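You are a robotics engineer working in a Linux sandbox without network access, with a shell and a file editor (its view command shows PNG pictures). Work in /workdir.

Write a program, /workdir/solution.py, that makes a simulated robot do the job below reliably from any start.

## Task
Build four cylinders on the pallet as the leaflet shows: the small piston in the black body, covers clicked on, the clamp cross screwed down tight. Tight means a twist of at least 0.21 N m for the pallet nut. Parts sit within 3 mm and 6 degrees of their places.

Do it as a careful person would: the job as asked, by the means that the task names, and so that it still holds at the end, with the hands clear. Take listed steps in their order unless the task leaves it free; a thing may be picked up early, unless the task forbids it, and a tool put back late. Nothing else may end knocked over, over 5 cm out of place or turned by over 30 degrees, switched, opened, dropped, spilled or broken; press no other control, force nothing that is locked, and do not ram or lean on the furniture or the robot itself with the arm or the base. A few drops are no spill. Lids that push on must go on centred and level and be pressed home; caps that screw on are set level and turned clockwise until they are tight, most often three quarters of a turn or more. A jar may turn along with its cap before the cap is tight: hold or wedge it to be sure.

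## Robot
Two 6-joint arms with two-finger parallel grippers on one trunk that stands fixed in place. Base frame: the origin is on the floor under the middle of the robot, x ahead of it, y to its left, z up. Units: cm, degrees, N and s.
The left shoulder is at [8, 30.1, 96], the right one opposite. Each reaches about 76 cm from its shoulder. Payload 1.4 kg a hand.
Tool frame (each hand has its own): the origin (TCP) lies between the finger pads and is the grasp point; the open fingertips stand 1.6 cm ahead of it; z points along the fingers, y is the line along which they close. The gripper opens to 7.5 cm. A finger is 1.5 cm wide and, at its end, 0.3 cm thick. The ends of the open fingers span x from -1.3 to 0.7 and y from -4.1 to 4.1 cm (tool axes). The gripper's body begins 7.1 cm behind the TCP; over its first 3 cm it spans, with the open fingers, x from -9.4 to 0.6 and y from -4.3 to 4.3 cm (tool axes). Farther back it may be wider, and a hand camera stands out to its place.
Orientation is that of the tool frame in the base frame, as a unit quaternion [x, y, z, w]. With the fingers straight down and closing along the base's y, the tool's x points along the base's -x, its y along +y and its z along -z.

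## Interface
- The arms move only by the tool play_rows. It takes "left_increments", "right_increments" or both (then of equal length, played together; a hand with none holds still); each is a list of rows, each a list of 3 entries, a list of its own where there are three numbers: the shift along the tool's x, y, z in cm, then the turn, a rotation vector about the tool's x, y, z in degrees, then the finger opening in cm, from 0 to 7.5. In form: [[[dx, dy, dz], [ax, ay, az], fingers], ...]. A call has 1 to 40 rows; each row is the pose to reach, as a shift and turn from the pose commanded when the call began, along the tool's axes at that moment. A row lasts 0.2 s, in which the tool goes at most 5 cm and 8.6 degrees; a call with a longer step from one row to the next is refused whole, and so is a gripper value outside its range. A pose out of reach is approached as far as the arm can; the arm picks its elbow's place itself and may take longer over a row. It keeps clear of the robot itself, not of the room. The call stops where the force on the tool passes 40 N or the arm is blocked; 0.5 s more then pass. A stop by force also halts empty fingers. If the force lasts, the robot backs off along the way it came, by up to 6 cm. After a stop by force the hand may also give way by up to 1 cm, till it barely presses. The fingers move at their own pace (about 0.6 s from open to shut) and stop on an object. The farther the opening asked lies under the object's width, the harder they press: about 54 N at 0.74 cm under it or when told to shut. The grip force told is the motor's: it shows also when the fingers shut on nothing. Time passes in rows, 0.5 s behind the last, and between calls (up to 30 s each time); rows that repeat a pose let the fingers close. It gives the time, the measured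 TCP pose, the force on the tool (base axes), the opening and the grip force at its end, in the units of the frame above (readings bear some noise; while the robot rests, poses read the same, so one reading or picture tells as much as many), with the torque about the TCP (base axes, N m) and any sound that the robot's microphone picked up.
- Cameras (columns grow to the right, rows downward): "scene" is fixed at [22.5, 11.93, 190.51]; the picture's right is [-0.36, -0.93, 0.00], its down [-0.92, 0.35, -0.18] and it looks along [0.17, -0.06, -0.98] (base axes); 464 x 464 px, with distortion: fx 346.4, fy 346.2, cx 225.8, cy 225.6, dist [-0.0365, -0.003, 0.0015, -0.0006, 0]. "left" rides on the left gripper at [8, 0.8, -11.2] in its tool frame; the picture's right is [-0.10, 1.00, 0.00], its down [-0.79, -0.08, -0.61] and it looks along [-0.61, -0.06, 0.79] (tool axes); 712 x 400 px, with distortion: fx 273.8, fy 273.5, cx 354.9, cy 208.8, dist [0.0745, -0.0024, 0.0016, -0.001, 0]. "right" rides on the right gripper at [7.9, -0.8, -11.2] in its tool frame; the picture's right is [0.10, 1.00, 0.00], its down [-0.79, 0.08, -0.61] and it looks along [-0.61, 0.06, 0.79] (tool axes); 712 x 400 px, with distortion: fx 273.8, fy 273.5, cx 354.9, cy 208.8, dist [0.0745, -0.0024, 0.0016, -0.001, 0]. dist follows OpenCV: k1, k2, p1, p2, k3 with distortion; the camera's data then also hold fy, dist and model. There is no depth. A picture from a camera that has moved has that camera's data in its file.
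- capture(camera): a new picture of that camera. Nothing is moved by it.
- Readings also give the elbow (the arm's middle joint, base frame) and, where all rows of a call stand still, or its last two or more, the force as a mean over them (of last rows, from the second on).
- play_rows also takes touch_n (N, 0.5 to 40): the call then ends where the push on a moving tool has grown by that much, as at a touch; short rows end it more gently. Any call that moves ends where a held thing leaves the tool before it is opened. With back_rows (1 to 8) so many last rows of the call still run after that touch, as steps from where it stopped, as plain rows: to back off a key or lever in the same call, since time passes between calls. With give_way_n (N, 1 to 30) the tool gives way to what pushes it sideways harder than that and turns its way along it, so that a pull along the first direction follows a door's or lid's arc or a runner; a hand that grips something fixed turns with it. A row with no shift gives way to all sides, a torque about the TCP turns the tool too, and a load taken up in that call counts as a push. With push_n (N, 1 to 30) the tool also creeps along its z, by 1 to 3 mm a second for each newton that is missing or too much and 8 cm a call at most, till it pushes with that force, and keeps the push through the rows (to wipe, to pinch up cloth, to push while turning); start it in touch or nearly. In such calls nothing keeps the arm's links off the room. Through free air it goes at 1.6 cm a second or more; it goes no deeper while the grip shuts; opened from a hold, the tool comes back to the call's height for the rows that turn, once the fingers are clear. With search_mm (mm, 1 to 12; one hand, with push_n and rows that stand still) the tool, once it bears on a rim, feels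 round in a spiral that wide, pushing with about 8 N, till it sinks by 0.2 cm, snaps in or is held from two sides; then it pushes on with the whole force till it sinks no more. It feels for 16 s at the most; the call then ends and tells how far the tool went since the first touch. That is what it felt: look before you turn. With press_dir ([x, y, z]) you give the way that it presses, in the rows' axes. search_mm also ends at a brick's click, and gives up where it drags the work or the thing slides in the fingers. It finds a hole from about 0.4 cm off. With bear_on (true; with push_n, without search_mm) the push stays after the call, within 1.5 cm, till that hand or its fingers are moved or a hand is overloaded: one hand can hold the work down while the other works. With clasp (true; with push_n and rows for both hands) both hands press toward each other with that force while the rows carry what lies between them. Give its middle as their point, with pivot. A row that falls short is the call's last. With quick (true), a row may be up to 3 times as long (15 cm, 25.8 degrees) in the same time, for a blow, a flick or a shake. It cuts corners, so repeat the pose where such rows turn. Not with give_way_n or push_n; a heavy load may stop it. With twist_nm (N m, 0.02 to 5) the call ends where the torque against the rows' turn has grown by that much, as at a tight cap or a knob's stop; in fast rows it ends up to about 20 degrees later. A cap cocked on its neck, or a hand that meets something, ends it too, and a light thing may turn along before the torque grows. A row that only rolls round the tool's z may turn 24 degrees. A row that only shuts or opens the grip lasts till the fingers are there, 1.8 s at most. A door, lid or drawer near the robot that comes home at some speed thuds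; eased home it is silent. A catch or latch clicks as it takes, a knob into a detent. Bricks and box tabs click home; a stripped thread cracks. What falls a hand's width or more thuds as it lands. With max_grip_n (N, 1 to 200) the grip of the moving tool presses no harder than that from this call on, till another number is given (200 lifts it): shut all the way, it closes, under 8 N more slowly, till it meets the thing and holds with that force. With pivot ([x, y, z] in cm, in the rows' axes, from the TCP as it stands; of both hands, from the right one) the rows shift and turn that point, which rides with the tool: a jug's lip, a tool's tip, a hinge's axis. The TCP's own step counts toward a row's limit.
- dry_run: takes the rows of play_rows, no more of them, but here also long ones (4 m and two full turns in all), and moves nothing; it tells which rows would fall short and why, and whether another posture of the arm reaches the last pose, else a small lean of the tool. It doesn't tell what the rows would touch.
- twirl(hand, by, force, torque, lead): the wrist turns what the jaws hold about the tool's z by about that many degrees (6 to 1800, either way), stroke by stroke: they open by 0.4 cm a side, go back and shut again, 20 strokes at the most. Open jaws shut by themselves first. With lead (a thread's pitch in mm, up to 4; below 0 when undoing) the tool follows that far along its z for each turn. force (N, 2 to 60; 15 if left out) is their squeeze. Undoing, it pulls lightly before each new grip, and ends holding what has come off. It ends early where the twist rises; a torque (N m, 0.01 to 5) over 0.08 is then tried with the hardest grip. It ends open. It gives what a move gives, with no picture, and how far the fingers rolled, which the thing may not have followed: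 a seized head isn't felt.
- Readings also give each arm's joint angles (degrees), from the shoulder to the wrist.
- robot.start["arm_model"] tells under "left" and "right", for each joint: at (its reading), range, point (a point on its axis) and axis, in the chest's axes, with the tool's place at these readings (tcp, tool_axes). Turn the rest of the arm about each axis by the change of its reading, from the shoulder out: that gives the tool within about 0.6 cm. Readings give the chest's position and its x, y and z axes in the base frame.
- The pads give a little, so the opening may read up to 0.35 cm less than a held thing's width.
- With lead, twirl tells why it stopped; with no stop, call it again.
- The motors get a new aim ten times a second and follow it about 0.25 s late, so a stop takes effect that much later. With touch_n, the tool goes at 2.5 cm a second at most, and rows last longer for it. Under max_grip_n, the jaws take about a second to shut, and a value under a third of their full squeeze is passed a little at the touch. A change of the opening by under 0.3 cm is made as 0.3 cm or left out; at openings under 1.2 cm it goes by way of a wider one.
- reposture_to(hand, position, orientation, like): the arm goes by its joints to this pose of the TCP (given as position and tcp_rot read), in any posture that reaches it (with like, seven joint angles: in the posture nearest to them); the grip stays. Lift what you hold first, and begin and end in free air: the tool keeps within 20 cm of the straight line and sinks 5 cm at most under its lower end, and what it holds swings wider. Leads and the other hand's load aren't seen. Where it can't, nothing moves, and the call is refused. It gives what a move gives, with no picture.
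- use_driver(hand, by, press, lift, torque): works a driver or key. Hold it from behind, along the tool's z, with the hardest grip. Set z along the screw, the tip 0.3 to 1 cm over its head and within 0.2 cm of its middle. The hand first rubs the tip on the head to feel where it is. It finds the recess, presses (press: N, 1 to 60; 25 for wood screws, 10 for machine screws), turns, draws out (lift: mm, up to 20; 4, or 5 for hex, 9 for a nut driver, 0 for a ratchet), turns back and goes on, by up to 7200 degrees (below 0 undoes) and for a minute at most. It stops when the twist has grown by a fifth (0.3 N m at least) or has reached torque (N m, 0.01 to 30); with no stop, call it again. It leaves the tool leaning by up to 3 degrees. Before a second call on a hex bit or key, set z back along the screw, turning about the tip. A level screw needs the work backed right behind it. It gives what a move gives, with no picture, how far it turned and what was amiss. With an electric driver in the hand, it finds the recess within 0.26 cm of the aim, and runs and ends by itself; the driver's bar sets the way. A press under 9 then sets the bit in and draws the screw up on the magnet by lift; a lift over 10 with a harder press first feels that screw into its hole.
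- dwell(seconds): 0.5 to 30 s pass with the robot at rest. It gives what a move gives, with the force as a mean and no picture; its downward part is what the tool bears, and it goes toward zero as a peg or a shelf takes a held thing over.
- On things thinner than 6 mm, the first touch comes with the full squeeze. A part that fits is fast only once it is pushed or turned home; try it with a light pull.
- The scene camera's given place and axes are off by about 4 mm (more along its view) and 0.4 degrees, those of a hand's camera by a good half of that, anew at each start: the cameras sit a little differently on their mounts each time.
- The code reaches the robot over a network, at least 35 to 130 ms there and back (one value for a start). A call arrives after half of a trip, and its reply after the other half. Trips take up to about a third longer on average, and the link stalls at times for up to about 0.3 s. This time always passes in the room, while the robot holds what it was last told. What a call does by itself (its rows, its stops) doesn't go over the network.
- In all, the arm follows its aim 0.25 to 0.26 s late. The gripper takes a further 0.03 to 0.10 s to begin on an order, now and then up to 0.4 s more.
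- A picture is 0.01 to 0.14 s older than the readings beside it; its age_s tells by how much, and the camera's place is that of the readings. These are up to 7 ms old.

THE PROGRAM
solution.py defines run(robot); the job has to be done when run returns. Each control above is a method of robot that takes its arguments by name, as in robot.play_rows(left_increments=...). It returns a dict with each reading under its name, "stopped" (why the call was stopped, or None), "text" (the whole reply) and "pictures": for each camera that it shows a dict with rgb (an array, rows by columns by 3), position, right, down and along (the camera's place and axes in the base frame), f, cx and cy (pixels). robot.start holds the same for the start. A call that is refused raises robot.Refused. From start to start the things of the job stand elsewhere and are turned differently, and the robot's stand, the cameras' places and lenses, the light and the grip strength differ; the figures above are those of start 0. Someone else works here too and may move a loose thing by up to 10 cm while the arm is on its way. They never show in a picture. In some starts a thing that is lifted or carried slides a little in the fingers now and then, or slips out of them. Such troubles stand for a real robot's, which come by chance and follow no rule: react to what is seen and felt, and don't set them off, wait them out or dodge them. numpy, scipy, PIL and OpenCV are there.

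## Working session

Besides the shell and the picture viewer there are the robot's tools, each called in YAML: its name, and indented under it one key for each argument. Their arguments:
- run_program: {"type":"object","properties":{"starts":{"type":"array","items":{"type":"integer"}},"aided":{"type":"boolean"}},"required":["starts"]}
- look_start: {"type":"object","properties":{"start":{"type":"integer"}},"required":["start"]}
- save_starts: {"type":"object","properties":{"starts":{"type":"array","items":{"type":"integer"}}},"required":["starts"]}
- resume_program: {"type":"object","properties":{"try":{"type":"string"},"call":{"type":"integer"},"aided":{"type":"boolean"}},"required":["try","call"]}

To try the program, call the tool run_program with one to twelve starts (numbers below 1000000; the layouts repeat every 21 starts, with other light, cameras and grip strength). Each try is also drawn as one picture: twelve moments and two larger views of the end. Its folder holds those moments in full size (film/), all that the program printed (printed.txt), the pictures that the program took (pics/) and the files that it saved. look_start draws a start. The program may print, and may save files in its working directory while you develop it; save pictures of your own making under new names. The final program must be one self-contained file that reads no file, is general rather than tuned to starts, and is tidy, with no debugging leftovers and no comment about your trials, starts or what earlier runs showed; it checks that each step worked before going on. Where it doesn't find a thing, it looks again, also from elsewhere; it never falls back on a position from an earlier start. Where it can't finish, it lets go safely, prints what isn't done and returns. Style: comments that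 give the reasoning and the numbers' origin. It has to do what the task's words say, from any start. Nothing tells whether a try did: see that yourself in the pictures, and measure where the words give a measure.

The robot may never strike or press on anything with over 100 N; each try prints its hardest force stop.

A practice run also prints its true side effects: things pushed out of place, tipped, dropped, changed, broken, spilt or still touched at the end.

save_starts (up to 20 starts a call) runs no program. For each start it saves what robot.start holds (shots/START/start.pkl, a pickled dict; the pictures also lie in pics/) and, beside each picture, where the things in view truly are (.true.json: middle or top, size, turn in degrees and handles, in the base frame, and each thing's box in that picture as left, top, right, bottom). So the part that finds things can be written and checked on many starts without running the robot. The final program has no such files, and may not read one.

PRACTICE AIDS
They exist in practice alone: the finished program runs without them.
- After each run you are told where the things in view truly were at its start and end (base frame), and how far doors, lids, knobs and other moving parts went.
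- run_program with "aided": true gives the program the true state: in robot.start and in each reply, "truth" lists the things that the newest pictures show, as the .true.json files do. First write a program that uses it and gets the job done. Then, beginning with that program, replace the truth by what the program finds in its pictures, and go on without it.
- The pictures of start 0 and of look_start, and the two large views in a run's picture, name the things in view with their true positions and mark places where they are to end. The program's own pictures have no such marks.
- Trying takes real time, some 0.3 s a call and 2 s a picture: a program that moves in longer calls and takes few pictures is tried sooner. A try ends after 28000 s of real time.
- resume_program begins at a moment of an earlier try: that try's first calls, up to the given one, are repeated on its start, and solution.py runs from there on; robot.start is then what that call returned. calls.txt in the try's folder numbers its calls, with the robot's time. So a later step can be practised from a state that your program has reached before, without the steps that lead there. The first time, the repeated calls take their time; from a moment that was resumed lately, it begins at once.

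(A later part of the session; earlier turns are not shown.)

```bash
cd /workdir && sed -n 1,360p src/s80_job.py
```

```text
# ---------------------------------------------------------------- the job

# How far a part that was just let go may be from where it should be: cm and degrees.
UNSEATED = np.array([0.05, 0.05, 0.3, 1.5, 1.5, 0.3])
# How well three views tell the pose of a part that doesn't stand upright.
LYING = (0.15, 0.15, 0.15, 3, 3, 3)
# The twist (N m) to read beyond the idle one.  The task asks for 0.21; the joints' friction may feign 0.1 more.
TIGHT = 0.36


class Seat:
    """Where a part belongs: over a point of another thing.  Heights are those of its underside in that thing's frame:
    at home, where it first meets something on the way down, and where the fingers let it go.  From up to slack above
    that, it falls or is pressed the rest of the way."""

    def __init__(self, kind, parent, spot, home, entry, release=None, slack=0.3):
        self.kind, self.parent, self.spot, self.slack = kind, parent, spot, slack
        self.home, self.entry, self.release = home, entry, home if release is None else release
        self.thing = None

    def at(self, height):
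        return self.parent.at @ pose((*self.spot, height))

    def landings(self):
        """The poses in which a part may end that falls straight onto the seat."""
        poses = [self.at(height) for height in {self.home, self.release}]
        # A piston's head may jam in the bore, at 12 degrees if small and up to 22 if large, or lodge aslant in its
        # mouth.  Each way has the height about which it leans, the lean, and the place of its foot from there.
        ways = ((0.9, 12, (0, 0, -0.36)), (1.05, 22, (0, 0, -0.36)), (2.1, 45, (-0.4, 0, -0.2)))
        for height, lean, foot in ways if self.kind in PISTONS else ():
            poses += [self.at(height) @ pose(axes=turn(UP * yaw) @ turn([0, lean, 0])) @ pose(foot)
                      for yaw in range(0, 360, 24)]
        return poses

    def holds(self, at):
        """Whether a part at this pose has found the way in, so that it needs only to be helped home."""
        askew = abs(wrap(yaw_of(at) - yaw_of(self.parent.at), self.kind.period)) if self.kind.period else 0
        return (norm((at - self.at(0))[:2, 3]) < 0.4 and at[2, 3] < self.at(self.entry)[2, 3] + 0.2 and askew < 5
                and lean_of(at) < (30 if self.kind in PISTONS else 20))

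    def fits(self, at):
        """Whether a part at this pose is home.
        The task allows 0.3 cm and 6 degrees; a picture tells them to 0.1 cm and a degree."""
        off = (at - self.at(self.home))[:3, 3]
        return norm(off[:2]) < 0.25 and off[2] < 0.2 and lean_of(at) < 4


class Job:
    # Where each hand looks from: the bearing (outward) and distance from its arm's root, the height, the yaw off that
    # bearing and the tilt.  The first views show the base plate, and the postures differ enough to tell the errors.
    OUTLOOKS = ((-25, 47, 92, -25, 15), (-38, 41, 95, 0, 5), (-48, 32, 95, 25, -8), (-12, 27, 95, 0, -12),
                (22, 33, 95, 10, 0), (3, 45, 95, 0, 12))
    PARK = (25, 30, 97, 0, 0)

    def __init__(self, robot):
        self.world = World()
        self.arms = [Arm(robot, self.world, name) for name in ("left", "right")]
        self.planner = Planner(self.world, self.arms)
        self.parked, self.helped, self.twist = set(), [], 0.0
        self.to_do = ["the pallet on the pins", "the bodies in their rings", "the pistons", "the springs",
                      "the covers clicked on", "the clamp cross", "the nut screwed tight"]

    @staticmethod
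    def outlook(arm, bearing, distance, height, yaw, tilt):
        place = root_of(arm.side) * [1, 1, 0] + turn(UP * arm.side * bearing)[:, 0] * distance + UP * height
        return pose(place, orient(arm.side * (bearing + yaw), tilt))

    def park(self, arm):
        if arm not in self.parked:
            arm.travel(self.outlook(arm, *self.PARK), self.planner.room())
            self.parked.add(arm)

    def travel(self, arm, goal, opening=None):
        """Only one arm works at a time; the other waits at its own side."""
        self.park(self.arms[arm is self.arms[0]])
        self.parked.discard(arm)
        arm.travel(goal, self.planner.room(), opening)

    def working(self):
        return min(self.arms, key=lambda arm: arm in self.parked)

    def survey(self):
        """Finds each camera's place on its hand, the base plate, the arms' errors and the parts."""
        world = self.world
        # The hands start high above the bench, but one may be in the other's way.
        for arm in self.arms:
            arm.play(line(arm.aim, self.outlook(arm, *self.PARK), 4.6))
        for askew in (0, -12, 12):
            shots = [(arm.eye, *shot) for arm in self.arms for shot in self.sweep(arm, askew)]
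            # All else is measured against the base plate, so a picture that shows it comes first.
            for k, shot in enumerate(shots):
                for base in world.discover(world.open_view(*shot), [BASE])[:1]:
                    base.placed, votes = True, 0
                    for view in (world.open_view(*shot) for shot in shots[k:] + shots[:k]):
                        world.learn(view)
                        votes += world.judge_pins(view, base) if base in view.poses and view.shows(base) else 0
                        world.discover(view, KINDS[1:])
                    base.at = base.at @ upright(0, 0, 0, 0 if votes > 0 else 180)
                    world.mark_safe()
                    note("counts", [(k.name, len(self.world.all_of(k))) for k in KINDS if len(self.world.all_of(k)) != k.count])
                    return
        raise Hopeless("the base plate isn't to be seen")

    def sweep(self, arm, askew):
        """One hand's round of pictures, each with its reading.  They also tell where its camera sits."""
        shots = []
        for bearing, *rest in self.OUTLOOKS:
            rows = line(arm.aim, self.outlook(arm, bearing + askew, *rest), 4.6)
            arm.play(rows + rows[-1:])
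            shots.append(arm.picture())
        arm.play(line(arm.aim, self.outlook(arm, *self.PARK), 4.6))
        self.parked.add(arm)
        arm.eye.mount = fit_mount([Picture(data) for data, _ in shots], arm.eye.given_mount, arm.width)
        note("mount", step_of(arm.eye.given_mount @ inv(arm.eye.mount)))
        return shots

    def look(self, arm, scatter=None):
        """A picture from where the hand is.  What isn't where it was, or is still missing, is looked for in it."""
        view = arm.look(scatter)
        kinds = [kind for kind in KINDS
                 if sum(not t.misses for t in self.world.all_of(kind)) < kind.count and kind not in self.world.dropped]
        if kinds:
            self.world.discover(view, kinds)
        return view

    def look_at(self, place, yaw=0, scatter=None):
        """A picture of a place on the bench, taken from 15 cm before it by the nearer arm."""
        arm = min(self.arms, key=lambda arm: norm((place[:2] - root_of(arm.side)[:2])) - 6 * (arm not in self.parked))
        out = place[:2] - root_of(arm.side)[:2]
        bearing = np.degrees(np.arctan2(out[1], out[0]))
        distance = np.clip(norm(out) - 8, 26, 58)
        # The camera, 8 cm behind and 11 cm above the tool, looks 38 degrees farther ahead than the fingers point.
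        sight = np.degrees(np.arctan2(norm(out) - distance + 8, 25))
        tilt = np.clip(sight - 30 + np.clip(distance - 42, 0, 20), -15, 30)
        at = self.outlook(arm, arm.side * bearing, distance, 89, 0, tilt)
        spin = upright(*place[:2], 0, yaw) @ inv(upright(*place[:2], 0))
        self.travel(arm, arm.within_reach(spin @ at), 7.5)
        return self.look(arm, scatter)

    def peer(self, place, yaw):
        """A picture of a place from 21 cm, where there is room for that."""
        posture = self.planner.view_posture(place, yaw, self.working())
        if not posture:
            return self.look_at(place, yaw)
        self.travel(*posture, 7.5)
        return self.look(posture[0])

    def free(self, kind):
        return [t for t in self.world.all_of(kind) if not (t.placed or t.misses)]

    def outposts(self, kind, count):
        """Places and yaws to look for a part from: round where the last ones have gone, then all over the bench."""
        near = [place + by for place in self.world.gone.get(kind, [])[-count:]
                for by in ((0, 0), (-7, 7), (-7, -7), (8, 0))]
        bench = [np.array([x, y], float) for y in (52, 32, 12, -8, -28, -48) for x in (30, 48, 66)]
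        return [(place, yaw) for places in (near, bench) for yaw in (0, 35, -35) for place in places]

    def spot_fallen(self, view, kind, place, checked, seats=()):
        """The part that this view shows lying about, or None.
        One outline suits many poses, so three more views decide."""
        world = self.world
        first = world.loose_search(view, kind)
        for _ in range(3):
            at = world.discover_fallen([first], kind, place, 18, seats, checked=checked)
            if at is None:
                return None
            note("FALLEN?", kind.name, at[:3, 3], "lean %.0f" % lean_of(at))
            spot = carry(at, UP * kind.height / 2)
            look = self.look_at if kind.period else self.peer
            searches = [world.loose_search(look(spot, yaw), kind) for yaw in (40, 0, -40)]
            at = world.discover_fallen(searches, kind, spot[:2], 5, seats, [at])
            if len(self.free(kind)) + world.placed(kind) >= kind.count:
                return None
            if at is not None:
                note("FALLEN", kind.name, at[:3, 3], "lean %.0f" % lean_of(at))
                thing = world.add(kind, at)
                if kind.fallen(at):
                    world.lay(thing, at, LYING)
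                else:
                    world.put(thing, pose((*at[:2, 3], TABLE_Z), at[:3, :3]), 0.2)
                return thing
            checked.append(spot[:2])
        return None

    def trace(self, seat=None):
        """Looks where the parts that have just fallen are.  Returns the one that has fallen into the seat, or None."""
        world, lucky = self.world, None
        while world.dropped:
            kind, checked = world.dropped[-1], []
            seats = seat.landings() if seat and seat.kind is kind else []
            found = (self.spot_fallen(self.look_at(place, yaw), kind, place, checked, seats)
                     for place, yaw in self.outposts(kind, 1))
            thing = next(filter(None, found), None)
            if thing and seats and seat.holds(thing.at):
                world.put(thing, thing.at, 0.1)
                thing.placed, lucky = True, thing
            world.dropped.pop()
        return lucky

    def find(self, kind):
        """Looks for a free part, standing or fallen."""
        for thing in [t for t in self.world.all_of(kind) if t.misses]:
            self.world.gone.setdefault(kind, []).append(thing.at[:2, 3])
        checked = []
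        for place, yaw in self.outposts(kind, 2):
            view = self.look_at(place, yaw)
            if self.free(kind) or self.spot_fallen(view, kind, place, checked) or self.free(kind):
                return
        raise Hopeless(f"no {kind.name} is to be seen")

    def make_way(self, things, most):
        """The cheapest hop that makes one of these parts easier to take, or None.
        Each gets so many such hops at most."""
        hops = {self.planner.make_way(thing): thing for thing in things if self.helped.count(thing) < most}
        hop = cheapest(hops)
        if hop:
            self.helped.append(hops[hop])
        return hop

    def choose(self, seat, askew):
        """The first hop for the free part of the right kind that is easiest to bring.  A fallen one comes first, since
        it may lie in the way."""
        kind, planner = seat.kind, self.planner
        if not self.free(kind):
            self.find(kind)
        goal, rise = seat.at(seat.release), seat.entry - seat.release + HOVER
        for fallen in (True, False):
            things = [thing for thing in self.free(kind) if kind.fallen(thing.at) == fallen]
            steady = [thing for thing in things if lean_of(thing.at) < 35]
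            hop = cheapest(planner.plan(thing, goal, rise, False, askew) for thing in steady)
            if not (hop and hop.cost < HOP_COST + 2):
                hop = (cheapest(planner.plan(thing, goal, rise, True, askew) for thing in steady)
                       or cheapest(planner.stand_up(thing) for thing in things if fallen and not kind.period)
                       or self.make_way(steady, 4))
            if hop:
                return hop
        raise Hopeless(f"no {kind.name} is within reach")

    def take(self, hop):
        """Closes the fingers on the part.
        Returns False where it or its neighbours weren't where they had been seen."""
        thing, arm, kind, eye = hop.thing, hop.arm, hop.thing.kind, hop.arm.eye
        note("HOP", thing.kind.name, thing.at[:2, 3], arm.name, "cost %.1f" % hop.cost, "tilt %.0f" % (180 - lean_of(hop.axes)), "yaw %.0f" % (yaw_of(hop.axes) % 360 - 180), type(hop.grip).__name__, "lean %.0f to %.0f" % (lean_of(thing.at), lean_of(hop.goal)), hop.goal[:3, 3], hop.last)
        planned = thing.at

        def grip():
            return arm.within_reach(hop.grip.pose(thing.at, hop.axes), 51.55)

        def as_planned(view):
            gap = self.planner.room_round(thing).clearance(grip(), hand_points(arm.width))
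            note("gap", gap, "miss", (arm.tool() - grip())[:3, 3])
            return (view.shows(thing) and thing in self.world.things and thing.kind is kind and gap > 0.1
                    and norm((thing.at - planned)[:2, 3]) < 1.5 and norm(turn_of(inv(planned) @ thing.at)) < 20)

        def lies_otherwise(view):
            across, along = coils(view.picture, inv(view.camera()) @ thing.at, view.hand())
            note("coils", across / along)
            return across < 1.1 * along

        self.world.stir(thing, 0.1)
        above = max(4.5, kind.height - hop.grip.height + 1.5)
        self.travel(arm, arm.within_reach(moved(grip(), UP * above)), hop.grip.opening)
        if not as_planned(self.look(arm)):
            return False
        if arm.go(moved(grip(), UP * 0.5), 1.2):
            raise Trouble(f"the hand met something over the {kind.name}")
        arm.settle(grip(), 0.8 * hop.grip.slack, 0.8 * hop.grip.slack)
        view = self.look(arm)
        if not as_planned(view):
            return False
        wrong = kind is SPRING and lies_otherwise(view)
        if not wrong:
            arm.settle(grip(), hop.grip.slack, hop.grip.slack)
            arm.grip(0)
        if wrong or not -0.5 < arm.width - kind.width < 0.2:
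            arm.grip(hop.grip.opening)
            self.world.drop(thing)
            return False
        # The fingers centre the part between them.
        hold = inv(arm.tool()) @ thing.at
        axis_at_pads = carry(hold, UP * (hop.grip.height + 0.7))
        note("taken", kind.name, "width", arm.width, "off", axis_at_pads)
        eye.load, eye.girth = thing, kind.width
        eye.first = eye.taken = eye.hold = moved(hold, (0, -axis_at_pads[1], 0))
        return True

    def insert(self, arm, seat, yaw):
        """Lowers the part in the fingers onto its seat, turned to about that yaw."""
        eye, kind = arm.eye, seat.kind
        outward = arm.outward(seat.at(0))

        def aim(height):
            at = seat.at(height)
            askew = wrap(yaw_of(at) - yaw, kind.period) if kind.period else 0
            return upright(*at[:3, 3] + offset, yaw + askew) @ inv(eye.hold)

        # On a rim the soft arm slides outward sooner than inward, so the first aim lies a little short.
        offset = -0.05 * outward
        self.travel(arm, arm.within_reach(aim(seat.entry + HOVER)))
        for along, across in ((-0.05, 0), (-0.05, 0), (-0.25, 0), (0.15, 0), (-0.05, 0.22), (-0.05, -0.22)):
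            offset = along * outward + across * np.cross(UP, outward)
            self.line_up(arm, lambda above: aim(seat.entry + above))
            first = max(seat.entry - 0.6, seat.release)
            if self.lower(arm, aim, first, min(seat.slack, 0.3)):
                # From here on the part is guided.  Pulling it up again could lift what it sits in.
                if first > seat.release:
                    self.lower(arm, aim, seat.release, seat.slack)
                return
            arm.go(arm.within_reach(aim(seat.entry + HOVER + 0.3)), 0.8, learn=0)
        raise Trouble(f"the {kind.name} doesn't go in")

    def line_up(self, arm, aim):
        """Comes down in steps to just over the seat, each step making up for what the last one missed.
        Friction holds the joints back by the same amount only while they keep their direction,
        so after a miss at the end the part is lifted and comes down anew."""
        for last in (False, False, True):
            self.look(arm)
            arm.go(aim(1.35), 0.5)
            arm.go(aim(0.9), 0.5)
            self.look(arm)
            arm.go(aim(0.55), 0.5, 0.7)
            arm.go(aim(0.22), 0.5, 0.6)
            miss = (arm.tool() - aim(0.22))[:3, 3]
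            note("m4", miss)
            if norm(miss[:2]) < 0.13 or last:
                return
            arm.go(arm.within_reach(aim(HOVER + 0.3)), 0.8, learn=0)

    def lower(self, arm, aim, goal, slack):
        """Goes down till the part is within slack of the goal's height.  Returns False if it stays held up."""
        def above():
            return (arm.tool() - aim(goal))[2, 3]

        for attempt in range(3):
            if attempt == 2:
                # It may have slid down in the fingers, and be lower than it is thought to be.
                self.look(arm)
            if attempt and above() > slack:
                note("wiggle", above())
                arm.wiggle(aim(goal + above()))
            stopped = arm.go(aim(goal - 0.05), 0.35, learn=0)
            note("down to", goal, (arm.tool() - aim(goal))[:3, 3])
            if stopped or above() < slack:
                return not stopped
        return False

    def let_go(self, arm):
        thing = arm.eye.load
        self.world.put(thing, arm.tool() @ arm.eye.hold, 0.1)
        arm.eye.load = None
        arm.grip(thing.kind.width + LEAVE_GAP)

    def press(self, thing, forces):
        """Presses on the part's top with both fingertips, harder and harder till it snaps.
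        Returns False if it can't."""
        opening, top = thing.kind.press
        posture = self.planner.press_posture(thing.at[:3, 3] + UP * top, opening, self.working())
        if not posture:
            return False
        arm, axes = posture
```

```bash
cd /workdir && sed -n 360,706p src/s80_job.py
```

```text
        arm, axes = posture
        snaps = arm.snaps

        def aim(above):
            return tip_pose(thing.at[:3, 3] + UP * (top + above), axes)

        note("PRESS", thing.kind.name, arm.name, "tilt %.0f" % (180 - lean_of(aim(0))))
        self.travel(arm, arm.within_reach(aim(HOVER + 0.6)), opening)
        self.look(arm, {thing: UNSEATED})
        for above in (1.4, 0.8, 0.3):
            arm.go(aim(above), 0.5)
        arm.wiggle(aim(0))
        rest = arm.aim
        for force in forces:
            if arm.snaps > snaps or arm.play(line(arm.aim, arm.pressing(aim(-0.1), force), 0.9, 2.5)):
                break
            note("pressed", force, (arm.tool() - aim(0))[:3, 3])
        if not arm.halted:
            arm.play(line(arm.aim, rest, 1.5))
        arm.rise(3.0)
        return True

    def snaps(self):
        return sum(arm.snaps for arm in self.arms)

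    def seen_at(self, thing, seat):
        """The part's pose as the hand over it sees it, or else from two other sides; None if it isn't there.  Of a
        spring only the top shows, and the rod leaves it no other place than its seat."""
        for yaw in (None, 30, -30):
            scatter = {thing: UNSEATED}
            view = self.look_at(thing.at[:2, 3], yaw, scatter) if yaw else self.look(self.working(), scatter)
            at = view.poses.get(thing) if view.shows(thing) else None
            if thing.kind is SPRING:
                share, count, _ = self.world.confirm(view, SPRING, seat.at(seat.home), [thing])
                note("spring", share, count)
                at = seat.at(seat.home) if share >= least_share(SPRING) and count >= 3 else None
            # A piston that leans toward the camera or away from it looks too low or too high.
            home = at is not None and seat.fits(at) and at[2, 3] >= seat.at(seat.home)[2, 3] - 0.25
            if thing.kind in PISTONS and not (home and convincing(thing.kind, view.shares[thing], view.counts[thing])):
                return self.stance(thing, seat)
            if at is not None:
                return at
        return None

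    def stance(self, piston, seat):
        """A piston's pose from three close views of its rod, or None.  Unless it leans, it has slid home by itself."""
        top = seat.at(seat.home + 0.7 * piston.kind.height)[:3, 3]
        searches = [self.world.loose_search(self.peer(top, yaw), piston.kind, [piston]) for yaw in (40, 0, -40)]
        best = max((landed(searches, piston.kind, at) for at in seat.landings()), key=LooseFit.merit)
        note("STANCE", best.share, best.count, best.count and lean_of(best.at))
        if best.share < least_share(piston.kind):
            return None
        return best.at if lean_of(best.at) > 6 else seat.at(seat.home)

    def straighten(self, piston, seat):
        """Sets a piston upright that has jammed in its bore; pulled out, it could lift the body.
        Returns False if it can't."""
        hop = self.planner.straighten(piston, seat.at(seat.home + 0.15))
        if not (hop and self.take(hop)):
            return False
        try:
            hop.arm.go(hop.goal @ inv(hop.arm.eye.hold), 0.3, learn=0)
            self.lower(hop.arm, lambda up: moved(hop.goal @ inv(hop.arm.eye.hold), UP * up), 0, 0.3)
        finally:
            self.let_go(hop.arm)
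        self.world.put(piston, seat.at(seat.home), 0.1)
        hop.arm.rise(3.5)
        return True

    def seated(self, thing, seat, snaps):
        """Looks whether the part that was let go sits at home, and helps it there while it doesn't."""
        kind = thing.kind
        for attempt in range(4):
            at = self.seen_at(thing, seat)
            if at is None:
                note("NOT SEEN", kind.name)
                self.world.drop(thing)
                return False
            home = seat.at(seat.home)[2, 3]
            note("stands", kind.name, (at - seat.at(seat.home))[:3, 3], "lean %.1f" % lean_of(at))
            clicked = kind is not COVER or self.snaps() > snaps or attempt and at[2, 3] < home + 0.1
            if clicked and seat.fits(at):
                thing.at[2, 3] = home
                return True
            if kind is NUT:
                raise Trouble(f"the nut sticks {at[2, 3] - home:.1f} cm above the clamp cross")
            if attempt == 3 or not seat.holds(at):
                break
            if kind in PISTONS:
                self.world.lay(thing, at, LYING)
                if self.straighten(thing, seat):
                    continue
                # It may not stand as it seemed to.  No other one must come before it has been looked for anew.
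                self.world.drop(thing)
                return False
            thing.at[2, 3] = max(at[2, 3], home)
            # Covers snap at 15 to 25 N; whatever else hangs needs only a nudge.
            if not self.press(thing, (12, 16, 20, 24, 28) if kind is COVER else (4 + 3 * attempt,)):
                break
            if self.snaps() > snaps:
                thing.at[2, 3] = home
        self.world.lay(thing, at)
        thing.placed = False
        return False

    def start_thread(self, arm):
        """Turns the nut up to 60 degrees in the grip that brought it, so that it can be let go."""
        nut, hold = arm.tool() @ arm.eye.hold, arm.eye.hold
        arcs = [nut @ upright(0, 0, -0.15, -by) @ inv(hold) for by in np.arange(7.5, 61, 7.5)]
        stretch, spare = arm.strain(np.array(arcs))
        count = max(1, np.cumprod((stretch < 50.5) & (spare > 3)).sum())
        arm.play([arm.trimmed(arm.errors.read(arm.within_reach(at))) for at in arcs[:count]], twist_nm=0.15)

    def screw_down(self, nut, seat):
        """Turns the nut clockwise about the post, stroke by stroke, till it is tight."""
        arm, tilt, end, start = self.planner.strokes(seat.at(seat.home)[:3, 3])

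        def yaw_now():
            return wrap(yaw_of(arm.tool()) + 180)

        def at(yaw, up=0.0):
            return Grip(NUT).pose(pose((*seat.at(0)[:2, 3], nut.at[2, 3] + up)), orient(yaw, tilt))

        def arc(yaws, up=0.0):
            return [arm.trimmed(arm.errors.read(at(yaw, up))) for yaw in yaws]

        def steps(to, step):
            return np.linspace(yaw_now(), to, int(abs(to - yaw_now()) / step) + 2)[1:]

        def twist():
            """The mean of the last two readings, since each bears the joints' friction."""
            return np.mean(([0, 0] + twists)[-2:])

        note("strokes", arm.name, tilt, start, end)
        self.travel(arm, arm.within_reach(at(start, 3.0)), NUT.width + SWING_GAP)
        self.look(arm, {nut: UNSEATED})
        arm.go(at(start, 0.4), 0.8)
        idle, twists, turned = [], [], 0.0
        # The thread is 0.75 cm long at a pitch of 0.125 cm: six turns.
        while turned < 9 * 360:
            view = self.look(arm, {nut: UNSEATED})
            nut.at[2, 3] = view.poses.get(nut, nut.at)[2, 3]
            note("STROKE", "turned %.0f" % turned, "height %.2f" % (nut.at - seat.parent.at)[2, 3], idle[-1:])
            arm.settle(at(start), 0.12, 0.2, 3)
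            arm.grip(0)
            if not -0.5 < arm.width - NUT.width < 0.2:
                raise Trouble("the fingers missed the nut")
            # The twist grows by 0.017 N m a degree once the nut bears, so the last bit is felt in small steps.
            if twists or arm.play(arc(steps(end, 7.5), -0.15), twist_nm=0.15):
                for _ in range(40):
                    if yaw_now() < end + 3 or twist() > TIGHT:
                        break
                    arm.play(arc([yaw_now() - 4 - 6 * max(twists[-1:] + [0])]))
                    twists.append(arm.torque[2] - np.median(idle or [0.05]))
                    note("twist", yaw_now(), twists[-1])
            else:
                idle.append(arm.torque[2])
            stroke, self.twist = start - yaw_now(), twist()
            if twists:
                arm.play([arm.reading])
                twists = twists if twists[-1] > 0.1 else []
            arm.grip(NUT.width + SWING_GAP)
            turned += stroke
            nut.at[2, 3] = max(nut.at[2, 3] - 0.125 * stroke / 360, seat.at(seat.home)[2, 3])
            if self.twist > TIGHT:
                arm.rise(3.5)
                return
            arm.play(arc(np.r_[steps(start - 6, 8.0), start - 2, start, start]))
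        raise Trouble("the nut doesn't get tight")

    def deliver(self, hop, seat):
        """Carries the part in the fingers to its seat and lets it go there."""
        thing, arm = hop.thing, hop.arm
        try:
            self.insert(arm, seat, yaw_of(hop.goal))
            if thing.kind is NUT:
                self.start_thread(arm)
        except Dropped:
            # If it was already on its way into the seat, it has most likely fallen in.
            off = (arm.tool() @ arm.eye.hold - seat.at(seat.entry))[:3, 3]
            if norm(off[:2]) > 0.3 or off[2] > 0:
                raise
        self.let_go(arm)
        thing.placed = True
        self.world.stir(seat.parent, 0.03)
        if thing.kind not in (COVER, NUT):
            thing.at[2, 3] = seat.at(seat.home)[2, 3]
        arm.rise(3.5)

    def put_down(self, arm, at):
        """Leaves the part in the fingers at this pose.  One that leans will settle, and has to be looked for again."""
        thing = arm.eye.load

        def aim(above):
            # At a steep tilt, making up for a part that hangs askew would bring the camera down on the bench.
            clear = carry(at @ inv(arm.eye.hold), HOUSING)[:, 2].min() > TABLE_Z + 0.15
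            return arm.within_reach(moved(at @ inv(arm.eye.hold if clear else arm.eye.first), UP * above), 51.55)

        self.travel(arm, arm.within_reach(aim(HOVER)))
        self.look(arm)
        arm.go(aim(1.0), 0.5)
        arm.go(aim(0.4), 0.5, 0.7)
        if not self.lower(arm, aim, 0, 0.4):
            raise Trouble(f"something is under the {thing.kind.name}")
        self.let_go(arm)
        thing.at[2, 3] = at[2, 3]
        if thing.kind.fallen(at):
            self.world.drop(thing)
        arm.rise(3.5)
        self.look(arm)

    def recover(self, arm, origin):
        """Gets the hand empty after a trouble: a part that it still holds goes back where it came from."""
        eye = arm.eye
        for _ in range(3):
            thing = eye.load
            try:
                if thing and arm.width < 0.4:
                    note("DROPPED", thing.kind.name, (arm.tool() @ eye.hold)[:3, 3])
                    thing.at, eye.load = arm.tool() @ eye.hold, None
                    self.world.drop(thing)
                elif thing and arm.width < eye.girth - 0.6:
                    # The pallet has slid so far that the fingers have caught its post by the thin end.
                    note("THREAD", arm.width)
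                    eye.girth = arm.width
                    slide = SHOULDER + 0.7 - carry(inv(eye.hold), PAD)[2]
                    eye.first = eye.taken = eye.hold = eye.hold @ pose(-UP * slide)
                if eye.load:
                    arm.rise(3.0)
                    self.look(arm)
                    self.put_down(arm, origin)
                return
            except Trouble:
                note("RECOVER", __import__("sys").exception())
                continue
        if eye.load:
            # As a last resort it is set down on whatever is under it.
            thing = eye.load
            arm.go(moved(arm.tool(), UP * (TABLE_Z - thing.kind.lowest(arm.tool() @ eye.hold))), 0.5, touch_n=6)
            self.let_go(arm)
            self.world.drop(thing)

    def carry_out(self, hop, seat=None):
        """One hop.  Whatever goes wrong in it, the hand is empty afterwards."""
        try:
            if self.take(hop):
                hop.arm.go(moved(hop.arm.tool(), UP * 1.2), 0.6, learn=0)
                self.look(hop.arm)
                self.deliver(hop, seat) if hop.last else self.put_down(hop.arm, hop.goal)
            else:
                self.world.in_vain.append((hop.thing.kind, hop.thing.at[:2, 3]))
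        except Trouble:
            self.recover(self.working(), hop.thing.at)
            raise

    def bring(self, seat):
        """Brings a part to its seat.  After a failure, grips from another side are liked best."""
        thing, failures, snaps = None, 0, self.snaps()
        for _ in range(24):
            try:
                thing = self.trace(seat) or thing
                if not (thing in self.world.things and thing.placed):
                    hop = self.choose(seat, (0, 30, -30)[failures % 3])
                    thing = hop.thing
                    self.carry_out(hop, seat)
                if thing.placed and seat.kind is NUT:
                    self.screw_down(thing, seat)
                if thing.placed and self.seated(thing, seat, snaps):
                    seat.thing = thing
                    return
            except Trouble as trouble:
                note("FAILURE", trouble)
                failures += 1
                if failures == 8 or isinstance(trouble, Hopeless):
                    raise
                self.draw_back()
        raise Trouble(f"the {seat.kind.name} doesn't stay in its place")

    def draw_back(self):
        """Opens the empty hand a little and lifts it off whatever it has met."""
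        arm = self.working()
        if arm not in self.parked and arm.tool()[2, 3] < TABLE_Z + 12:
            arm.grip(arm.width + 0.6)
            arm.rise(3.0)

    def draw_in(self):
        """Brings those parts nearer that the growing work could put out of reach."""
        for _ in range(8):
            try:
                self.trace()
                room = self.planner.final_room()
                needed = [t for kind in KINDS[2:] if self.world.placed(kind) < kind.count for t in self.free(kind)]
                hop = self.make_way([t for t in needed if not t.kind.fallen(t.at)
                                     and self.planner.least_cost(t.kind, t.at, room) > HOP_COST], 2)
                if not hop:
                    return
                self.carry_out(hop)
            except Trouble:
                note("FAILURE", __import__("sys").exception())
                self.draw_back()

    def fill(self, seats):
        """The far seats come first, so that the hand needn't reach over what it has just placed."""
        self.draw_in()
        for seat in sorted(seats, key=lambda seat: -seat.at(0)[0, 3]):
            self.bring(seat)
        del self.to_do[0]
        return [seat.thing for seat in seats]

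    def build(self):
        """The leaflet's steps, in its order."""
        middle, rod_top = (0, 0), BORE_FLOOR + LARGE_PISTON.height
        # The heights of entry are those of the pins' tips, the rings' rims and the chamfer in the bore.
        [pallet] = self.fill([Seat(PALLET, self.world.all_of(BASE)[0], middle, BASE_TOP, 2.51)])
        bodies = self.fill([Seat(BODIES[stuff], pallet, spot, DECK, 1.56) for spot, stuff in NESTS])
        self.fill([Seat(SMALL_PISTON if body.kind is BODIES[BLACK] else LARGE_PISTON, body, middle, BORE_FLOOR, 2.8,
                        slack=0.8) for body in bodies])
        # The fingers can't follow a spring into the body, so it drops down the rod from the rim.
        self.fill([Seat(SPRING, body, middle, BORE_FLOOR + HEAD_TOP, rod_top, BODY_TOP) for body in bodies])
        # A cover is let go with its plug 0.15 cm in the body, and pressed home from above.
        self.fill([Seat(COVER, body, middle, BODY_TOP - PLUG, rod_top, BODY_TOP - 0.15) for body in bodies])
        # The cross comes down to the covers.  The nut meets its thread at 7.8 cm, and bears on the hub at 7.12.
        self.fill([Seat(CROSS, pallet, middle, 4.9, POST_TOP)])
        self.fill([Seat(NUT, pallet, middle, 7.12, POST_TOP, 7.8, 0.2)])

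    def retire(self):
        """Takes the hands away from the work, empty, whatever has happened before."""
        for arm in sorted(self.arms, key=lambda arm: arm in self.parked):
            try:
                if arm.eye.load:
                    self.recover(arm, arm.eye.load.at)
                self.draw_back()
                self.park(arm)
            except Trouble as trouble:
                print(f"The {arm.name} hand isn't back at its side, since {trouble}.")


def run(robot):
    job = Job(robot)
    try:
        job.survey()
        job.build()
        print(f"The four cylinders are built: {job.snaps()} clicks were heard, and the nut took {job.twist:.2f} N m.")
    except Exception as trouble:
        print(f"Stopped, since {trouble}.  Not done: {', '.join(job.to_do)}.")
        note("TROUBLE", trouble, "" if isinstance(trouble, Trouble) else __import__("traceback").format_exc())
    job.retire()
```

```bash
cd /workdir && sed -n 1,423p src/s60_world.py
```

```text
# ---------------------------------------------------------------- what is where


class Thing:
    def __init__(self, kind, at, slot):
        self.kind, self.at, self.slot = kind, at, slot
        # How often in a row it hasn't shown where it should, and how bright its walls have looked.
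        self.placed, self.misses, self.shades = False, 0, []


class Eye:
    """A hand's camera: its mount as given and as found, and the errors of the arm that carries it."""

    def __init__(self, side, given_mount, slot):
        self.errors, self.slot = Errors(side), slot
        self.given_mount = self.mount = given_mount
        self.gain, self.opening = None, 7.5
        # The thing in the fingers and its width there.
        # Its pose in the tool frame: now, when it last slid, and at first.
        self.load = self.girth = self.hold = self.taken = self.first = None

    def hold_doubt(self, spread):
        """A covariance for steps of the load in its own frame, from their spread at the pads: level along the pads,
        across them, and up.
        Every part is gripped by a round wall, so it turns about its own axis as easily as between the pads."""
        tool = inv(self.taken)
        across = unit(tool[:3, 1] * [1, 1, 0])
        pads = pose(carry(tool, PAD), np.c_[np.cross(across, UP), across, UP])
        slopes = np.array([step_of(pads @ step_pose(0.01 * e) @ inv(pads)) * 100 for e in np.eye(6)]).T
        return slopes * np.square(spread) @ slopes.T + np.diag([0, 0, 0, 0, 0, spread[4] ** 2])


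class View:
    """What one picture told: per thing its pose, the share of its edges that were found, and how many there were."""

    def __init__(self, picture, eye, read):
        self.picture, self.eye, self.read = picture, eye, read
        self.poses, self.shares, self.counts = {}, {}, {}

    def camera(self, values=None):
        return self.eye.errors.true(self.read, values) @ self.eye.mount

    def hand(self):
        eye = self.eye
        load = [(eye.load.kind.shape, inv(eye.mount) @ eye.hold)] if eye.load else []
        return hand_solids(inv(eye.mount), eye.opening) + load

    def shows(self, thing):
        return self.shares.get(thing, 0) >= least_share(thing.kind) and self.counts[thing] >= 4

    def astray(self, fixed):
        """Whether things are well in view, and yet none of them fits.
        With fixed, only those count that can't have moved."""
        seen = [t for t, count in self.counts.items() if count > 30 and t is not self.eye.load
                and (t.placed and t.kind in (BASE, PALLET, CROSS) or not fixed)]
        return bool(seen) and not any(self.shows(t) for t in seen)


def least_share(kind):
    """The share of its edges that a thing shows where it truly is.  Bare metal shows fewer."""
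    return 0.45 if kind in (SPRING, BODIES[SILVER], *PISTONS) else 0.55


def convincing(kind, share, count):
    """Whether a fit is good enough to tell a part that wasn't known to be there."""
    return share >= least_share(kind) + 0.2 and count >= (6 if kind is SPRING else 12)


class World:
    """A Kalman filter over both arms' errors and the poses of all things, fed by the hands' pictures."""

    # What a single picture gets wrong about a thing however many edges it shows: cm and degrees.
    SCATTER = np.array([0.025, 0.025, 0.025, 0.15, 0.15, 0.15])
    # How well a part's pose at the pads is known when it has been taken, and when it may have slid between them.
    FIRM, LOOSE = (0.06, 0.05, 0.06, 0.4, 0.8, 0.4), (0.15, 0.06, 0.4, 0.6, 4.0, 0.6)

    def __init__(self):
        self.doubt = np.diag(np.tile(Errors.SPREAD, 2) ** 2)
        self.eyes, self.things = [], []
        # For each kind, the places that a part of it has gone from; and the kinds of those that have only just fallen.
        self.gone, self.dropped = {}, []
        # The kind and the place, for each time that a hand has come for a part in vain.
        self.in_vain = []
        # The middles of 1 cm cells over all that the arms reach, and which of them have been seen as bare wood.
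        self.cells = np.stack(np.meshgrid(np.arange(15.0, 90), np.arange(-70.0, 80), indexing="ij"), -1)
        self.bare = np.zeros(self.cells.shape[:2], bool)
        self.safe = self.bare.copy()

    def mark_safe(self):
        """Seen from outside, the bench's wooden side passes for more of its top.  So nothing is put down except between
        places where things have stood."""
        sides = ConvexHull(np.concatenate([columns_of(t)[:, :2] for t in self.things])).equations
        self.safe = (self.cells @ sides[:, :2].T + sides[:, 2] < 0).all(-1)

    def add_eye(self, side, given_mount):
        self.eyes.append(Eye(side, given_mount, len(self.eyes) * len(Errors.SPREAD)))
        return self.eyes[-1]

    def add(self, kind, at):
        """A part that has been found.
        It is a missing one, if it lies where that stood or there would be too many otherwise."""
        lost = sorted((t for t in self.all_of(kind) if t.misses), key=lambda t: norm(t.at[:2, 3] - at[:2, 3]))
        if lost and (norm(lost[0].at[:2, 3] - at[:2, 3]) < 2 * kind.radius or len(self.all_of(kind)) >= kind.count):
            self.things.remove(lost[0])
        self.things.append(Thing(kind, at, len(self.doubt)))
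        self.doubt = np.pad(self.doubt, (0, 6))
        return self.things[-1]

    def lay(self, thing, at, spread=(0.4, 0.4, 0.4, 5, 5, 5)):
        """The thing is now at this pose, give or take these shifts and turns along and about the base's axes."""
        own = slice(thing.slot, thing.slot + 6)
        self.doubt[own] = self.doubt[:, own] = 0
        self.doubt[own, own] = np.diag(spread) ** 2
        thing.at, thing.misses = at, 0

    def put(self, thing, at, spread):
        """The thing now stands upright here, give or take spread (cm)."""
        yaw_spread = min(np.degrees(spread / thing.kind.radius), 6.0) if thing.kind.period else 0.01
        self.lay(thing, upright(*at[:3, 3], yaw_of(at)), (spread, spread, 0, 0, 0, yaw_spread))

    def forget(self, thing):
        self.things.remove(thing)
        self.gone.setdefault(thing.kind, []).append(thing.at[:2, 3])

    def drop(self, thing):
        if thing in self.things:
            self.forget(thing)
            self.dropped.append(thing.kind)

    def unsettle(self, eye):
        """The hand may be far from where it is thought to be, in this posture."""
        local = np.arange(len(Errors.SPREAD))[Errors.LOCAL] + eye.slot
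        self.doubt[local, local] += np.repeat([0.6, 1.5], 3) ** 2

    def stir(self, thing, spread):
        """The thing has been touched, and may have moved by that much."""
        self.doubt[[thing.slot, thing.slot + 1], [thing.slot, thing.slot + 1]] += spread ** 2

    def scatter(self, thing):
        return self.SCATTER * (4 if thing.kind is SPRING else 1)

    def standing(self):
        return [t for t in self.things if all(t is not eye.load for eye in self.eyes)]

    def all_of(self, kind):
        return [t for t in self.things if t.kind is kind]

    def placed(self, kind):
        return sum(t.placed for t in self.all_of(kind))

    def shunned(self, kind):
        """The places where a hand has come in vain again and again.  Something else looks like such a part there."""
        places = [place for other, place in self.in_vain if other is kind]
        return [a for a in places if sum(norm(a - b) < 2 for b in places) > 3]

    def open_view(self, eye, data, reading):
        """The camera's place is reckoned from the tool's reading, since the hand is steered by that reading."""
        view = View(Picture(data, eye.gain), eye, reading)
        eye.gain = view.picture.gain
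        errors = eye.errors
        q = joints_for(errors.side, view.read)[0]
        kept = errors.fading(q)
        local = np.arange(len(Errors.SPREAD))[Errors.LOCAL] + eye.slot
        errors.values[Errors.LOCAL] *= kept
        errors.posture = q
        self.doubt[local] *= kept
        self.doubt[:, local] *= kept
        self.doubt[local, local] += (1 - kept ** 2) * Errors.SPREAD[Errors.LOCAL] ** 2
        return view

    def in_view(self, view):
        to_camera = inv(view.camera())
        found = []
        for thing in self.standing():
            middle = carry(to_camera @ thing.at, UP * thing.kind.height / 2)
            corners = carry(to_camera @ thing.at, np.r_[ring(thing.kind.radius, 0, 6), [UP * thing.kind.height]])
            shown = view.picture.inside(view.picture.project(corners), 0) & (corners[:, 2] > 3)
            if norm(middle) < 55 and shown.any():
                found.append(thing)
        return found

    def background(self, view, without=()):
        to_camera = inv(view.camera())
        return ([(t.kind.shape, to_camera @ t.at) for t in self.in_view(view) if t not in without and not t.misses]
                + [(TABLE, to_camera @ pose(UP * TABLE_Z))])

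    def fit(self, view, things, scatter):
        """Fits the things to the view.  Returns the fit, and its unknowns' slopes and covariance."""
        eye, camera = view.eye, view.camera()
        to_camera, values = inv(camera), eye.errors.values
        slopes = np.zeros((6 + 6 * len(things), len(self.doubt)))
        for k, e in enumerate(np.eye(len(values))):
            slopes[:6, eye.slot + k] = step_of(inv(view.camera(values + 0.01 * e)) @ camera) * 100
        for i, thing in enumerate(things):
            slopes[6 + 6 * i:12 + 6 * i, thing.slot:thing.slot + 6] = block_diag(thing.at[:3, :3].T, thing.at[:3, :3].T)
        spread = [[0.02] * 3 + [0.04] * 3] + [scatter.get(t, self.scatter(t)) for t in things]
        doubt = slopes @ self.doubt @ slopes.T + np.diag(np.concatenate(spread) ** 2)
        solids = [(t.kind.sunk if t.placed else t.kind.shape, to_camera @ t.at) for t in things]
        # The first search along each edge reaches over two standard deviations of where the things show.
        shifts = [np.sqrt(np.trace(doubt[:3, :3]) + np.trace(doubt[6 + 6 * i:9 + 6 * i, 6 + 6 * i:9 + 6 * i]))
                  / norm(at[:3, 3]) for i, (_, at) in enumerate(solids)]
        pixels = 1.2 * view.picture.focal[0] * (max(shifts, default=0) + np.radians(np.sqrt(np.trace(doubt[3:6, 3:6]))))
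        reaches = [r for r in (13, 8, 5) if r < 1.6 * pixels] + [4, 2]
        search = int(min(pixels, 40)) if pixels > 8 else 0
        fit = Fit(view.picture, solids, doubt, self.background(view, things), view.hand(), reaches, search)
        return fit, slopes, doubt

    def fit_load(self, view):
        """Finds where the part sits in the fingers.  Its place on the bench told its distance from the camera better
        than its size does, so that is kept unless the picture shows that it has slid."""
        eye = view.eye
        loose, firm = eye.hold_doubt(self.LOOSE), eye.hold_doubt(self.FIRM)
        down = inv(view.camera())[:3, :3] @ -UP
        fit = None
        # A part slides the way its weight pulls it, by up to a centimetre at a time, and may turn meanwhile; its axis
        # stays midway between the fingers.  Such a fit is believed only where it shows clearly more edges.  A spring
        # shows too few for that, and each of its turns looks like its end.
        slides = np.arange(0, 1.4 if eye.girth == eye.load.kind.width else 2.8, 0.45)
        yaws = sorted(range(-20, 21, 4), key=abs) if eye.load.kind.period else (0,)
        guesses = [(slide, yaw, (5, 3, 2) if slide else (8, 5, 3, 2)) for yaw in yaws for slide in slides]
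        for slide, yaw, reaches in [(0, 0, (4, 2))] + guesses:
            if yaw and needed > 0.8:
                break
            first = moved(inv(eye.mount) @ eye.taken @ upright(0, 0, 0, yaw), slide * down)
            other = Fit(view.picture, [(eye.load.kind.close_up, first)], block_diag(1e-6 * np.eye(6), loose),
                        self.background(view), hand_solids(inv(eye.mount), eye.opening), reaches)
            centred = abs(carry(eye.mount @ other.poses[0], np.outer((0, 3), UP))[:, 1]).max() < 0.3
            if fit is None:
                fit, start, needed = other, eye.taken, max(other.shares[0] + 0.08, 0.65)
            elif centred and other.shares[0] > needed and other.counts[0] > 32:
                fit, start, needed = other, eye.mount @ first, other.shares[0]
            if needed > 0.95 or eye.load.kind is SPRING:
                break
        view.shares[eye.load], view.counts[eye.load] = fit.shares[0], fit.counts[0]
        view.load_fit = fit  # dev
        if not view.shows(eye.load):
            return
        own = inv(fit.doubt[6:, 6:])
        noise = inv(own - 0.999 * inv(loose))
        seen = noise @ own @ fit.state[6:]
        noise += np.diag(self.scatter(eye.load) ** 2)
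        surprise = seen @ np.linalg.solve(firm + noise, seen)
        slid = surprise > 16 and fit.shares[0] > 0.65 and fit.counts[0] > 32 or not np.allclose(start, eye.taken)
        doubt = loose if slid else firm
        eye.hold = start @ step_pose(doubt @ np.linalg.solve(doubt + noise, seen))
        note("    hold", "share %.2f/%d" % (fit.shares[0], fit.counts[0]), "surprise %.1f" % surprise, "loose", fit.state[6:], "used", step_of(inv(eye.taken) @ eye.hold))
        if slid:
            eye.taken = eye.hold

    def learn(self, view, scatter=None):
        """Fits all that the view should show, and takes what fits into the filter."""
        eye = view.eye
        if eye.load:
            self.fit_load(view)
        # A spring inside its body shows too little of itself.
        things = tried = [t for t in self.in_view(view) if not (t.placed and t.kind is SPRING)]
        for _ in range(3):
            if not things:
                break
            fit, slopes, doubt = self.fit(view, things, scatter or {})
            for thing, share, count in zip(things, fit.shares, fit.counts):
                view.shares[thing], view.counts[thing] = share, count
            # A thing that doesn't fit has been moved, or is hidden by something unknown; it mustn't pull the rest.
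            wrong = [t for t in things if view.counts[t] >= 4 and not view.shows(t)]
            if not wrong:
                self.update(view, things, fit, slopes, doubt)
                break
            things = [t for t in things if t not in wrong]
        for thing in tried:
            if view.counts[thing] >= 4:
                thing.misses = 0 if view.shows(thing) or thing.placed else thing.misses + 1
            if view.shows(thing) and not thing.placed:
                self.judge_shades(view, thing)

    def shade(self, view, at, radius, heights):
        """How bright an upright round wall looks against the wood: a list of one number, or of none if it is hidden."""
        camera = view.camera()
        facing = np.degrees(np.arctan2(*carry(inv(at), camera[:3, 3])[1::-1]))
        wall = np.concatenate([ring(radius, z, 7, facing - 55, facing + 55) for z in heights])
        points = carry(inv(camera) @ at, wall)
        pixels = view.picture.project(points)
        depth = cast(self.background(view) + view.hand(), points / points[:, 2:])[0]
        seen = view.picture.inside(pixels) & (depth > points[:, 2] - 0.3)
        if seen.sum() < 6:
            return []
        return [np.median(view.picture.sample(view.picture.rgb, pixels[seen, None]).sum(-1)) / COLOUR[WOOD].sum()]

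    def judge_shades(self, view, thing):
        """Black or silver: that tells two bodies apart, and the pallet's ends.  All views have a say."""
        if thing.kind in (BODIES[BLACK], BODIES[SILVER]):
            thing.shades += self.shade(view, thing.at, 1.98, (1.2, 2.4))
            if thing.shades:
                thing.kind = BODIES[BLACK if np.median(thing.shades) < BLACK_WALL else SILVER]
        elif thing.kind is PALLET:
            thing.shades += [(shade - BLACK_RING) * (1 if stuff == SILVER else -1)
                             for spot, stuff in NESTS if stuff != RED
                             for shade in self.shade(view, thing.at @ pose((*spot, 0)), 2.45, (1.1, 1.3))]
            if sum(thing.shades) < 0:
                thing.at, thing.shades = thing.at @ upright(0, 0, 0, 180), [-shade for shade in thing.shades]

    def judge_pins(self, view, base):
        """Only its pins tell the base plate's ends apart.
        Returns how many more edges speak for its yaw than against."""
        at, doubt = inv(view.camera()) @ view.poses[base], np.diag(np.repeat([0.01, 0.01, 0.03, 0.1], 3) ** 2)
        room = self.background(view, [base]) + [(BARE_PLATE, at)]
        fits = [Fit(view.picture, [(PIN_PAIR, at @ upright(0, 0, 0, yaw))], doubt, room, view.hand(), (2, 2))
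                for yaw in (0, 180)]
        return (fits[0].shares[0] - fits[1].shares[0]) * min(fit.counts[0] for fit in fits)

    def update(self, view, things, fit, slopes, doubt):
        eye = view.eye
        gain = self.doubt @ slopes.T @ inv(doubt)
        self.doubt -= gain @ (doubt - fit.doubt) @ gain.T
        self.doubt = (self.doubt + self.doubt.T) / 2
        change = gain @ fit.state
        # The errors act on the camera's pose not quite linearly; a second step makes up for that.
        own = slice(eye.slot, eye.slot + len(Errors.SPREAD))
        camera = view.camera()
        left_over = slopes[:6] @ change - step_of(inv(view.camera(eye.errors.values + change[own])) @ camera)
        pull, spread = slopes[:6, own], Errors.SPREAD ** 2
        change[own] += spread * (pull.T @ np.linalg.solve(pull * spread @ pull.T, left_over))
        for other in self.eyes:
            other.errors.values += change[other.slot:other.slot + len(Errors.SPREAD)]
        for thing in self.things:
            step = change[thing.slot:thing.slot + 6]
            thing.at = pose(thing.at[:3, 3] + step[:3], turn(step[3:]) @ thing.at[:3, :3])
        camera = view.camera()
        for thing, at in zip(things, fit.poses):
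            view.poses[thing] = camera @ at
        view.fit = fit  # dev

    def confirm(self, view, kind, at, without=()):
        """Fits one part by itself near a pose.  Returns the share of its edges found, their number and its pose."""
        camera = view.camera()
        to_camera = inv(camera)
        room = self.background(view, without)
        # While the arm's errors are little known, the bench top's height and slope in the picture are so too.
        own = slice(view.eye.slot, view.eye.slot + 6)
        loose = np.sqrt(np.diag(self.doubt)[own] / Errors.SPREAD[:6] ** 2)[3:5].max()
        spread = np.r_[[0.01] * 6, 0.5, 0.5, 0.05 + 1.5 * loose, [0.2 + 4 * loose] * 2, 5.0 if kind.period else 0.01]
        doubt = np.diag(spread ** 2)
        tries = []
        for yaw in (0, 180) if kind.period == 360 else (0,):
            fit = Fit(view.picture, [(kind.shape, to_camera @ at @ upright(0, 0, 0, yaw))], doubt, room, view.hand(),
                      reaches=(13, 8, 5, 3, 2) if kind.period else (4, 3, 2))
            tries.append((fit.shares[0], fit.counts[0], camera @ fit.poses[0]))
        return max(tries, key=lambda found: found[0])

    def discover(self, view, kinds):
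        """Adds the unknown standing parts of these kinds that the view shows, and forgets those that are gone."""
        camera = view.camera()
        to_camera = inv(camera)
        search = Search(view.picture, camera, self.background(view)[:-1] + view.hand())
        for thing in [t for t in self.standing() if t.misses]:
            _, _, radius, top = thing.kind.columns[0]
            spots = carry(thing.at, ring(0.6 * radius, 0, 6))[:, :2]
            if all(search.wood_at(spots, height).all() for height in (0, top)):
                self.forget(thing)
        new = []
        for kind in kinds:
            for at, score in search.places(kind):
                shunned = any(norm(at[:2, 3] - place) < 3 for place in self.shunned(kind))
                if shunned or score < (0.85 if kind is SPRING else 0.6):
                    continue
                share, count, at = self.confirm(view, kind, at)
                # What seems to stand inside a known thing is that thing, seen from elsewhere.
                apart = all(norm((t.at - at)[:2, 3]) > max(t.kind.columns[0, 2], kind.columns[0, 2]) + 0.7
                            for t in self.standing() if not t.misses)
                if convincing(kind, share, count) and apart:
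                    new.append(self.add(kind, at))
                    self.put(new[-1], pose((*at[:2, 3], TABLE_Z), at[:3, :3]), 2.0 if kind is BASE else 0.4)
                    search.explain([(kind.shape, to_camera @ at)])
                    self.things = [t for t in self.things
                                   if not (t.misses and norm(t.at[:2, 3] - at[:2, 3]) < kind.width / 2 + 1)]
        note("looked for", [k.name for k in kinds] if len(kinds) < 9 else "all", "new", [(t.kind.name, t.at[:2, 3]) for t in new])
        near = norm(self.cells - camera[:2, 3], axis=-1) < 3.1 * (camera[2, 3] - TABLE_Z)
        self.bare[near] |= search.wood_at(self.cells[near])
        return new

    def loose_search(self, view, kind, without=()):
        return LooseSearch(view.picture, view.camera(), self.background(view, without), view.hand(), kind)

    def on_bench(self, places):
        """Those of the places where wood or the base plate has been seen, or that lie in a small gap between such."""
        base = self.all_of(BASE)[0]
        plate = (abs((self.cells - base.at[:2, 3]) @ base.at[:2, :2]) < [10, 7.2]).all(-1)
        bench = cv2.morphologyEx(np.pad(self.bare | plate, 9).astype(np.uint8), cv2.MORPH_CLOSE, np.ones((13, 13)))
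        i, j = np.rint(places[:, :2] - self.cells[0, 0] + 9).astype(int).clip(0, np.array(bench.shape) - 1).T
        return places[bench[i, j] > 0]

    def discover_fallen(self, searches, kind, middle, reach, seats=(), guesses=(), checked=()):
        """The pose in which a part that may have fallen fits the pictures best, or None.  It is near one of the seats
        or guesses, or within reach of middle and not at a place that has been checked.
        In its seat, metal mirrors the body."""
        grid = self.on_bench(searches[0].grid(kind, middle, reach))
        for place in [*checked, *self.shunned(kind)]:
            grid = grid[norm(grid[:, :2] - place, axis=1) > 3]
        columns = np.concatenate([columns_of(t) for t in self.standing() if t.placed])
        likely = loose_poses(searches, kind, grid, columns)[:60 + 15 * len(searches)]
        if kind in BODIES.values():
            # A body is nearly as long as it is wide, so its colours don't tell which way it lies.
            likely += [way for at in guesses for way in lying_ways(at, BODY_TOP / 2, 20)]
        fits = [LooseFit(searches, kind, at) for at in likely] + [landed(searches, kind, at) for at in seats]
        fits += [LooseFit(searches, kind, at, (0.3, 8.0)) for at in guesses]
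        fits = [fit for fit in fits if convincing(kind, fit.share, fit.count) and kind.lowest(fit.at) > TABLE_Z - 0.7]
        fits.sort(key=LooseFit.merit, reverse=True)
        best = next((fit for fit in fits if any(norm((fit.at - at)[:3, 3]) < 0.4 for at in seats)
                     or has_colours(searches, kind, fit.at)), None)
        if not best:
            return None
        if kind in BODIES.values():
            # Turned end for end a body has the same outline; only its bore tells which way it lies.
            twin = LooseFit(searches, kind, best.at @ pose(UP * BODY_TOP, turn([180, 0, 0])), (0.03, 0.5))
            best = max(best, twin, key=lambda fit: fit.inner if fit.count else -np.inf)
        note("    loose", len(fits), best.share, best.count, best.inner)
        if kind is SPRING and len(searches) > 1:
            poses = [pose(carry(best.at, UP * 0.75) - UP * 0.75)] + lying_ways(best.at, 0.75, 6)
            ratios = [np.divide(*sum(search.coils(at) for search in searches)) for at in poses]
            note("    coils", ratios[0], max(ratios))
            return poses[np.argmax(ratios)] if max(ratios) > 1.4 else None
        return best.at
```

```bash
cd /workdir && ./build.sh && cp solution.py runs/sol035.py && wc -l solution.py && cat build.sh
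```

```text
2903 solution.py
2903 solution.py
#!/bin/bash
# build.sh [extra file]: the development build; "final": without the harness
cd /workdir
if [ "$1" = final ]; then cat src/s*.py | grep -v -e '^ *note(' -e '# dev$' > solution.py; else cat src/s*.py $1 dev_tail.py > solution.py; fi
python -m py_compile solution.py && wc -l solution.py
```

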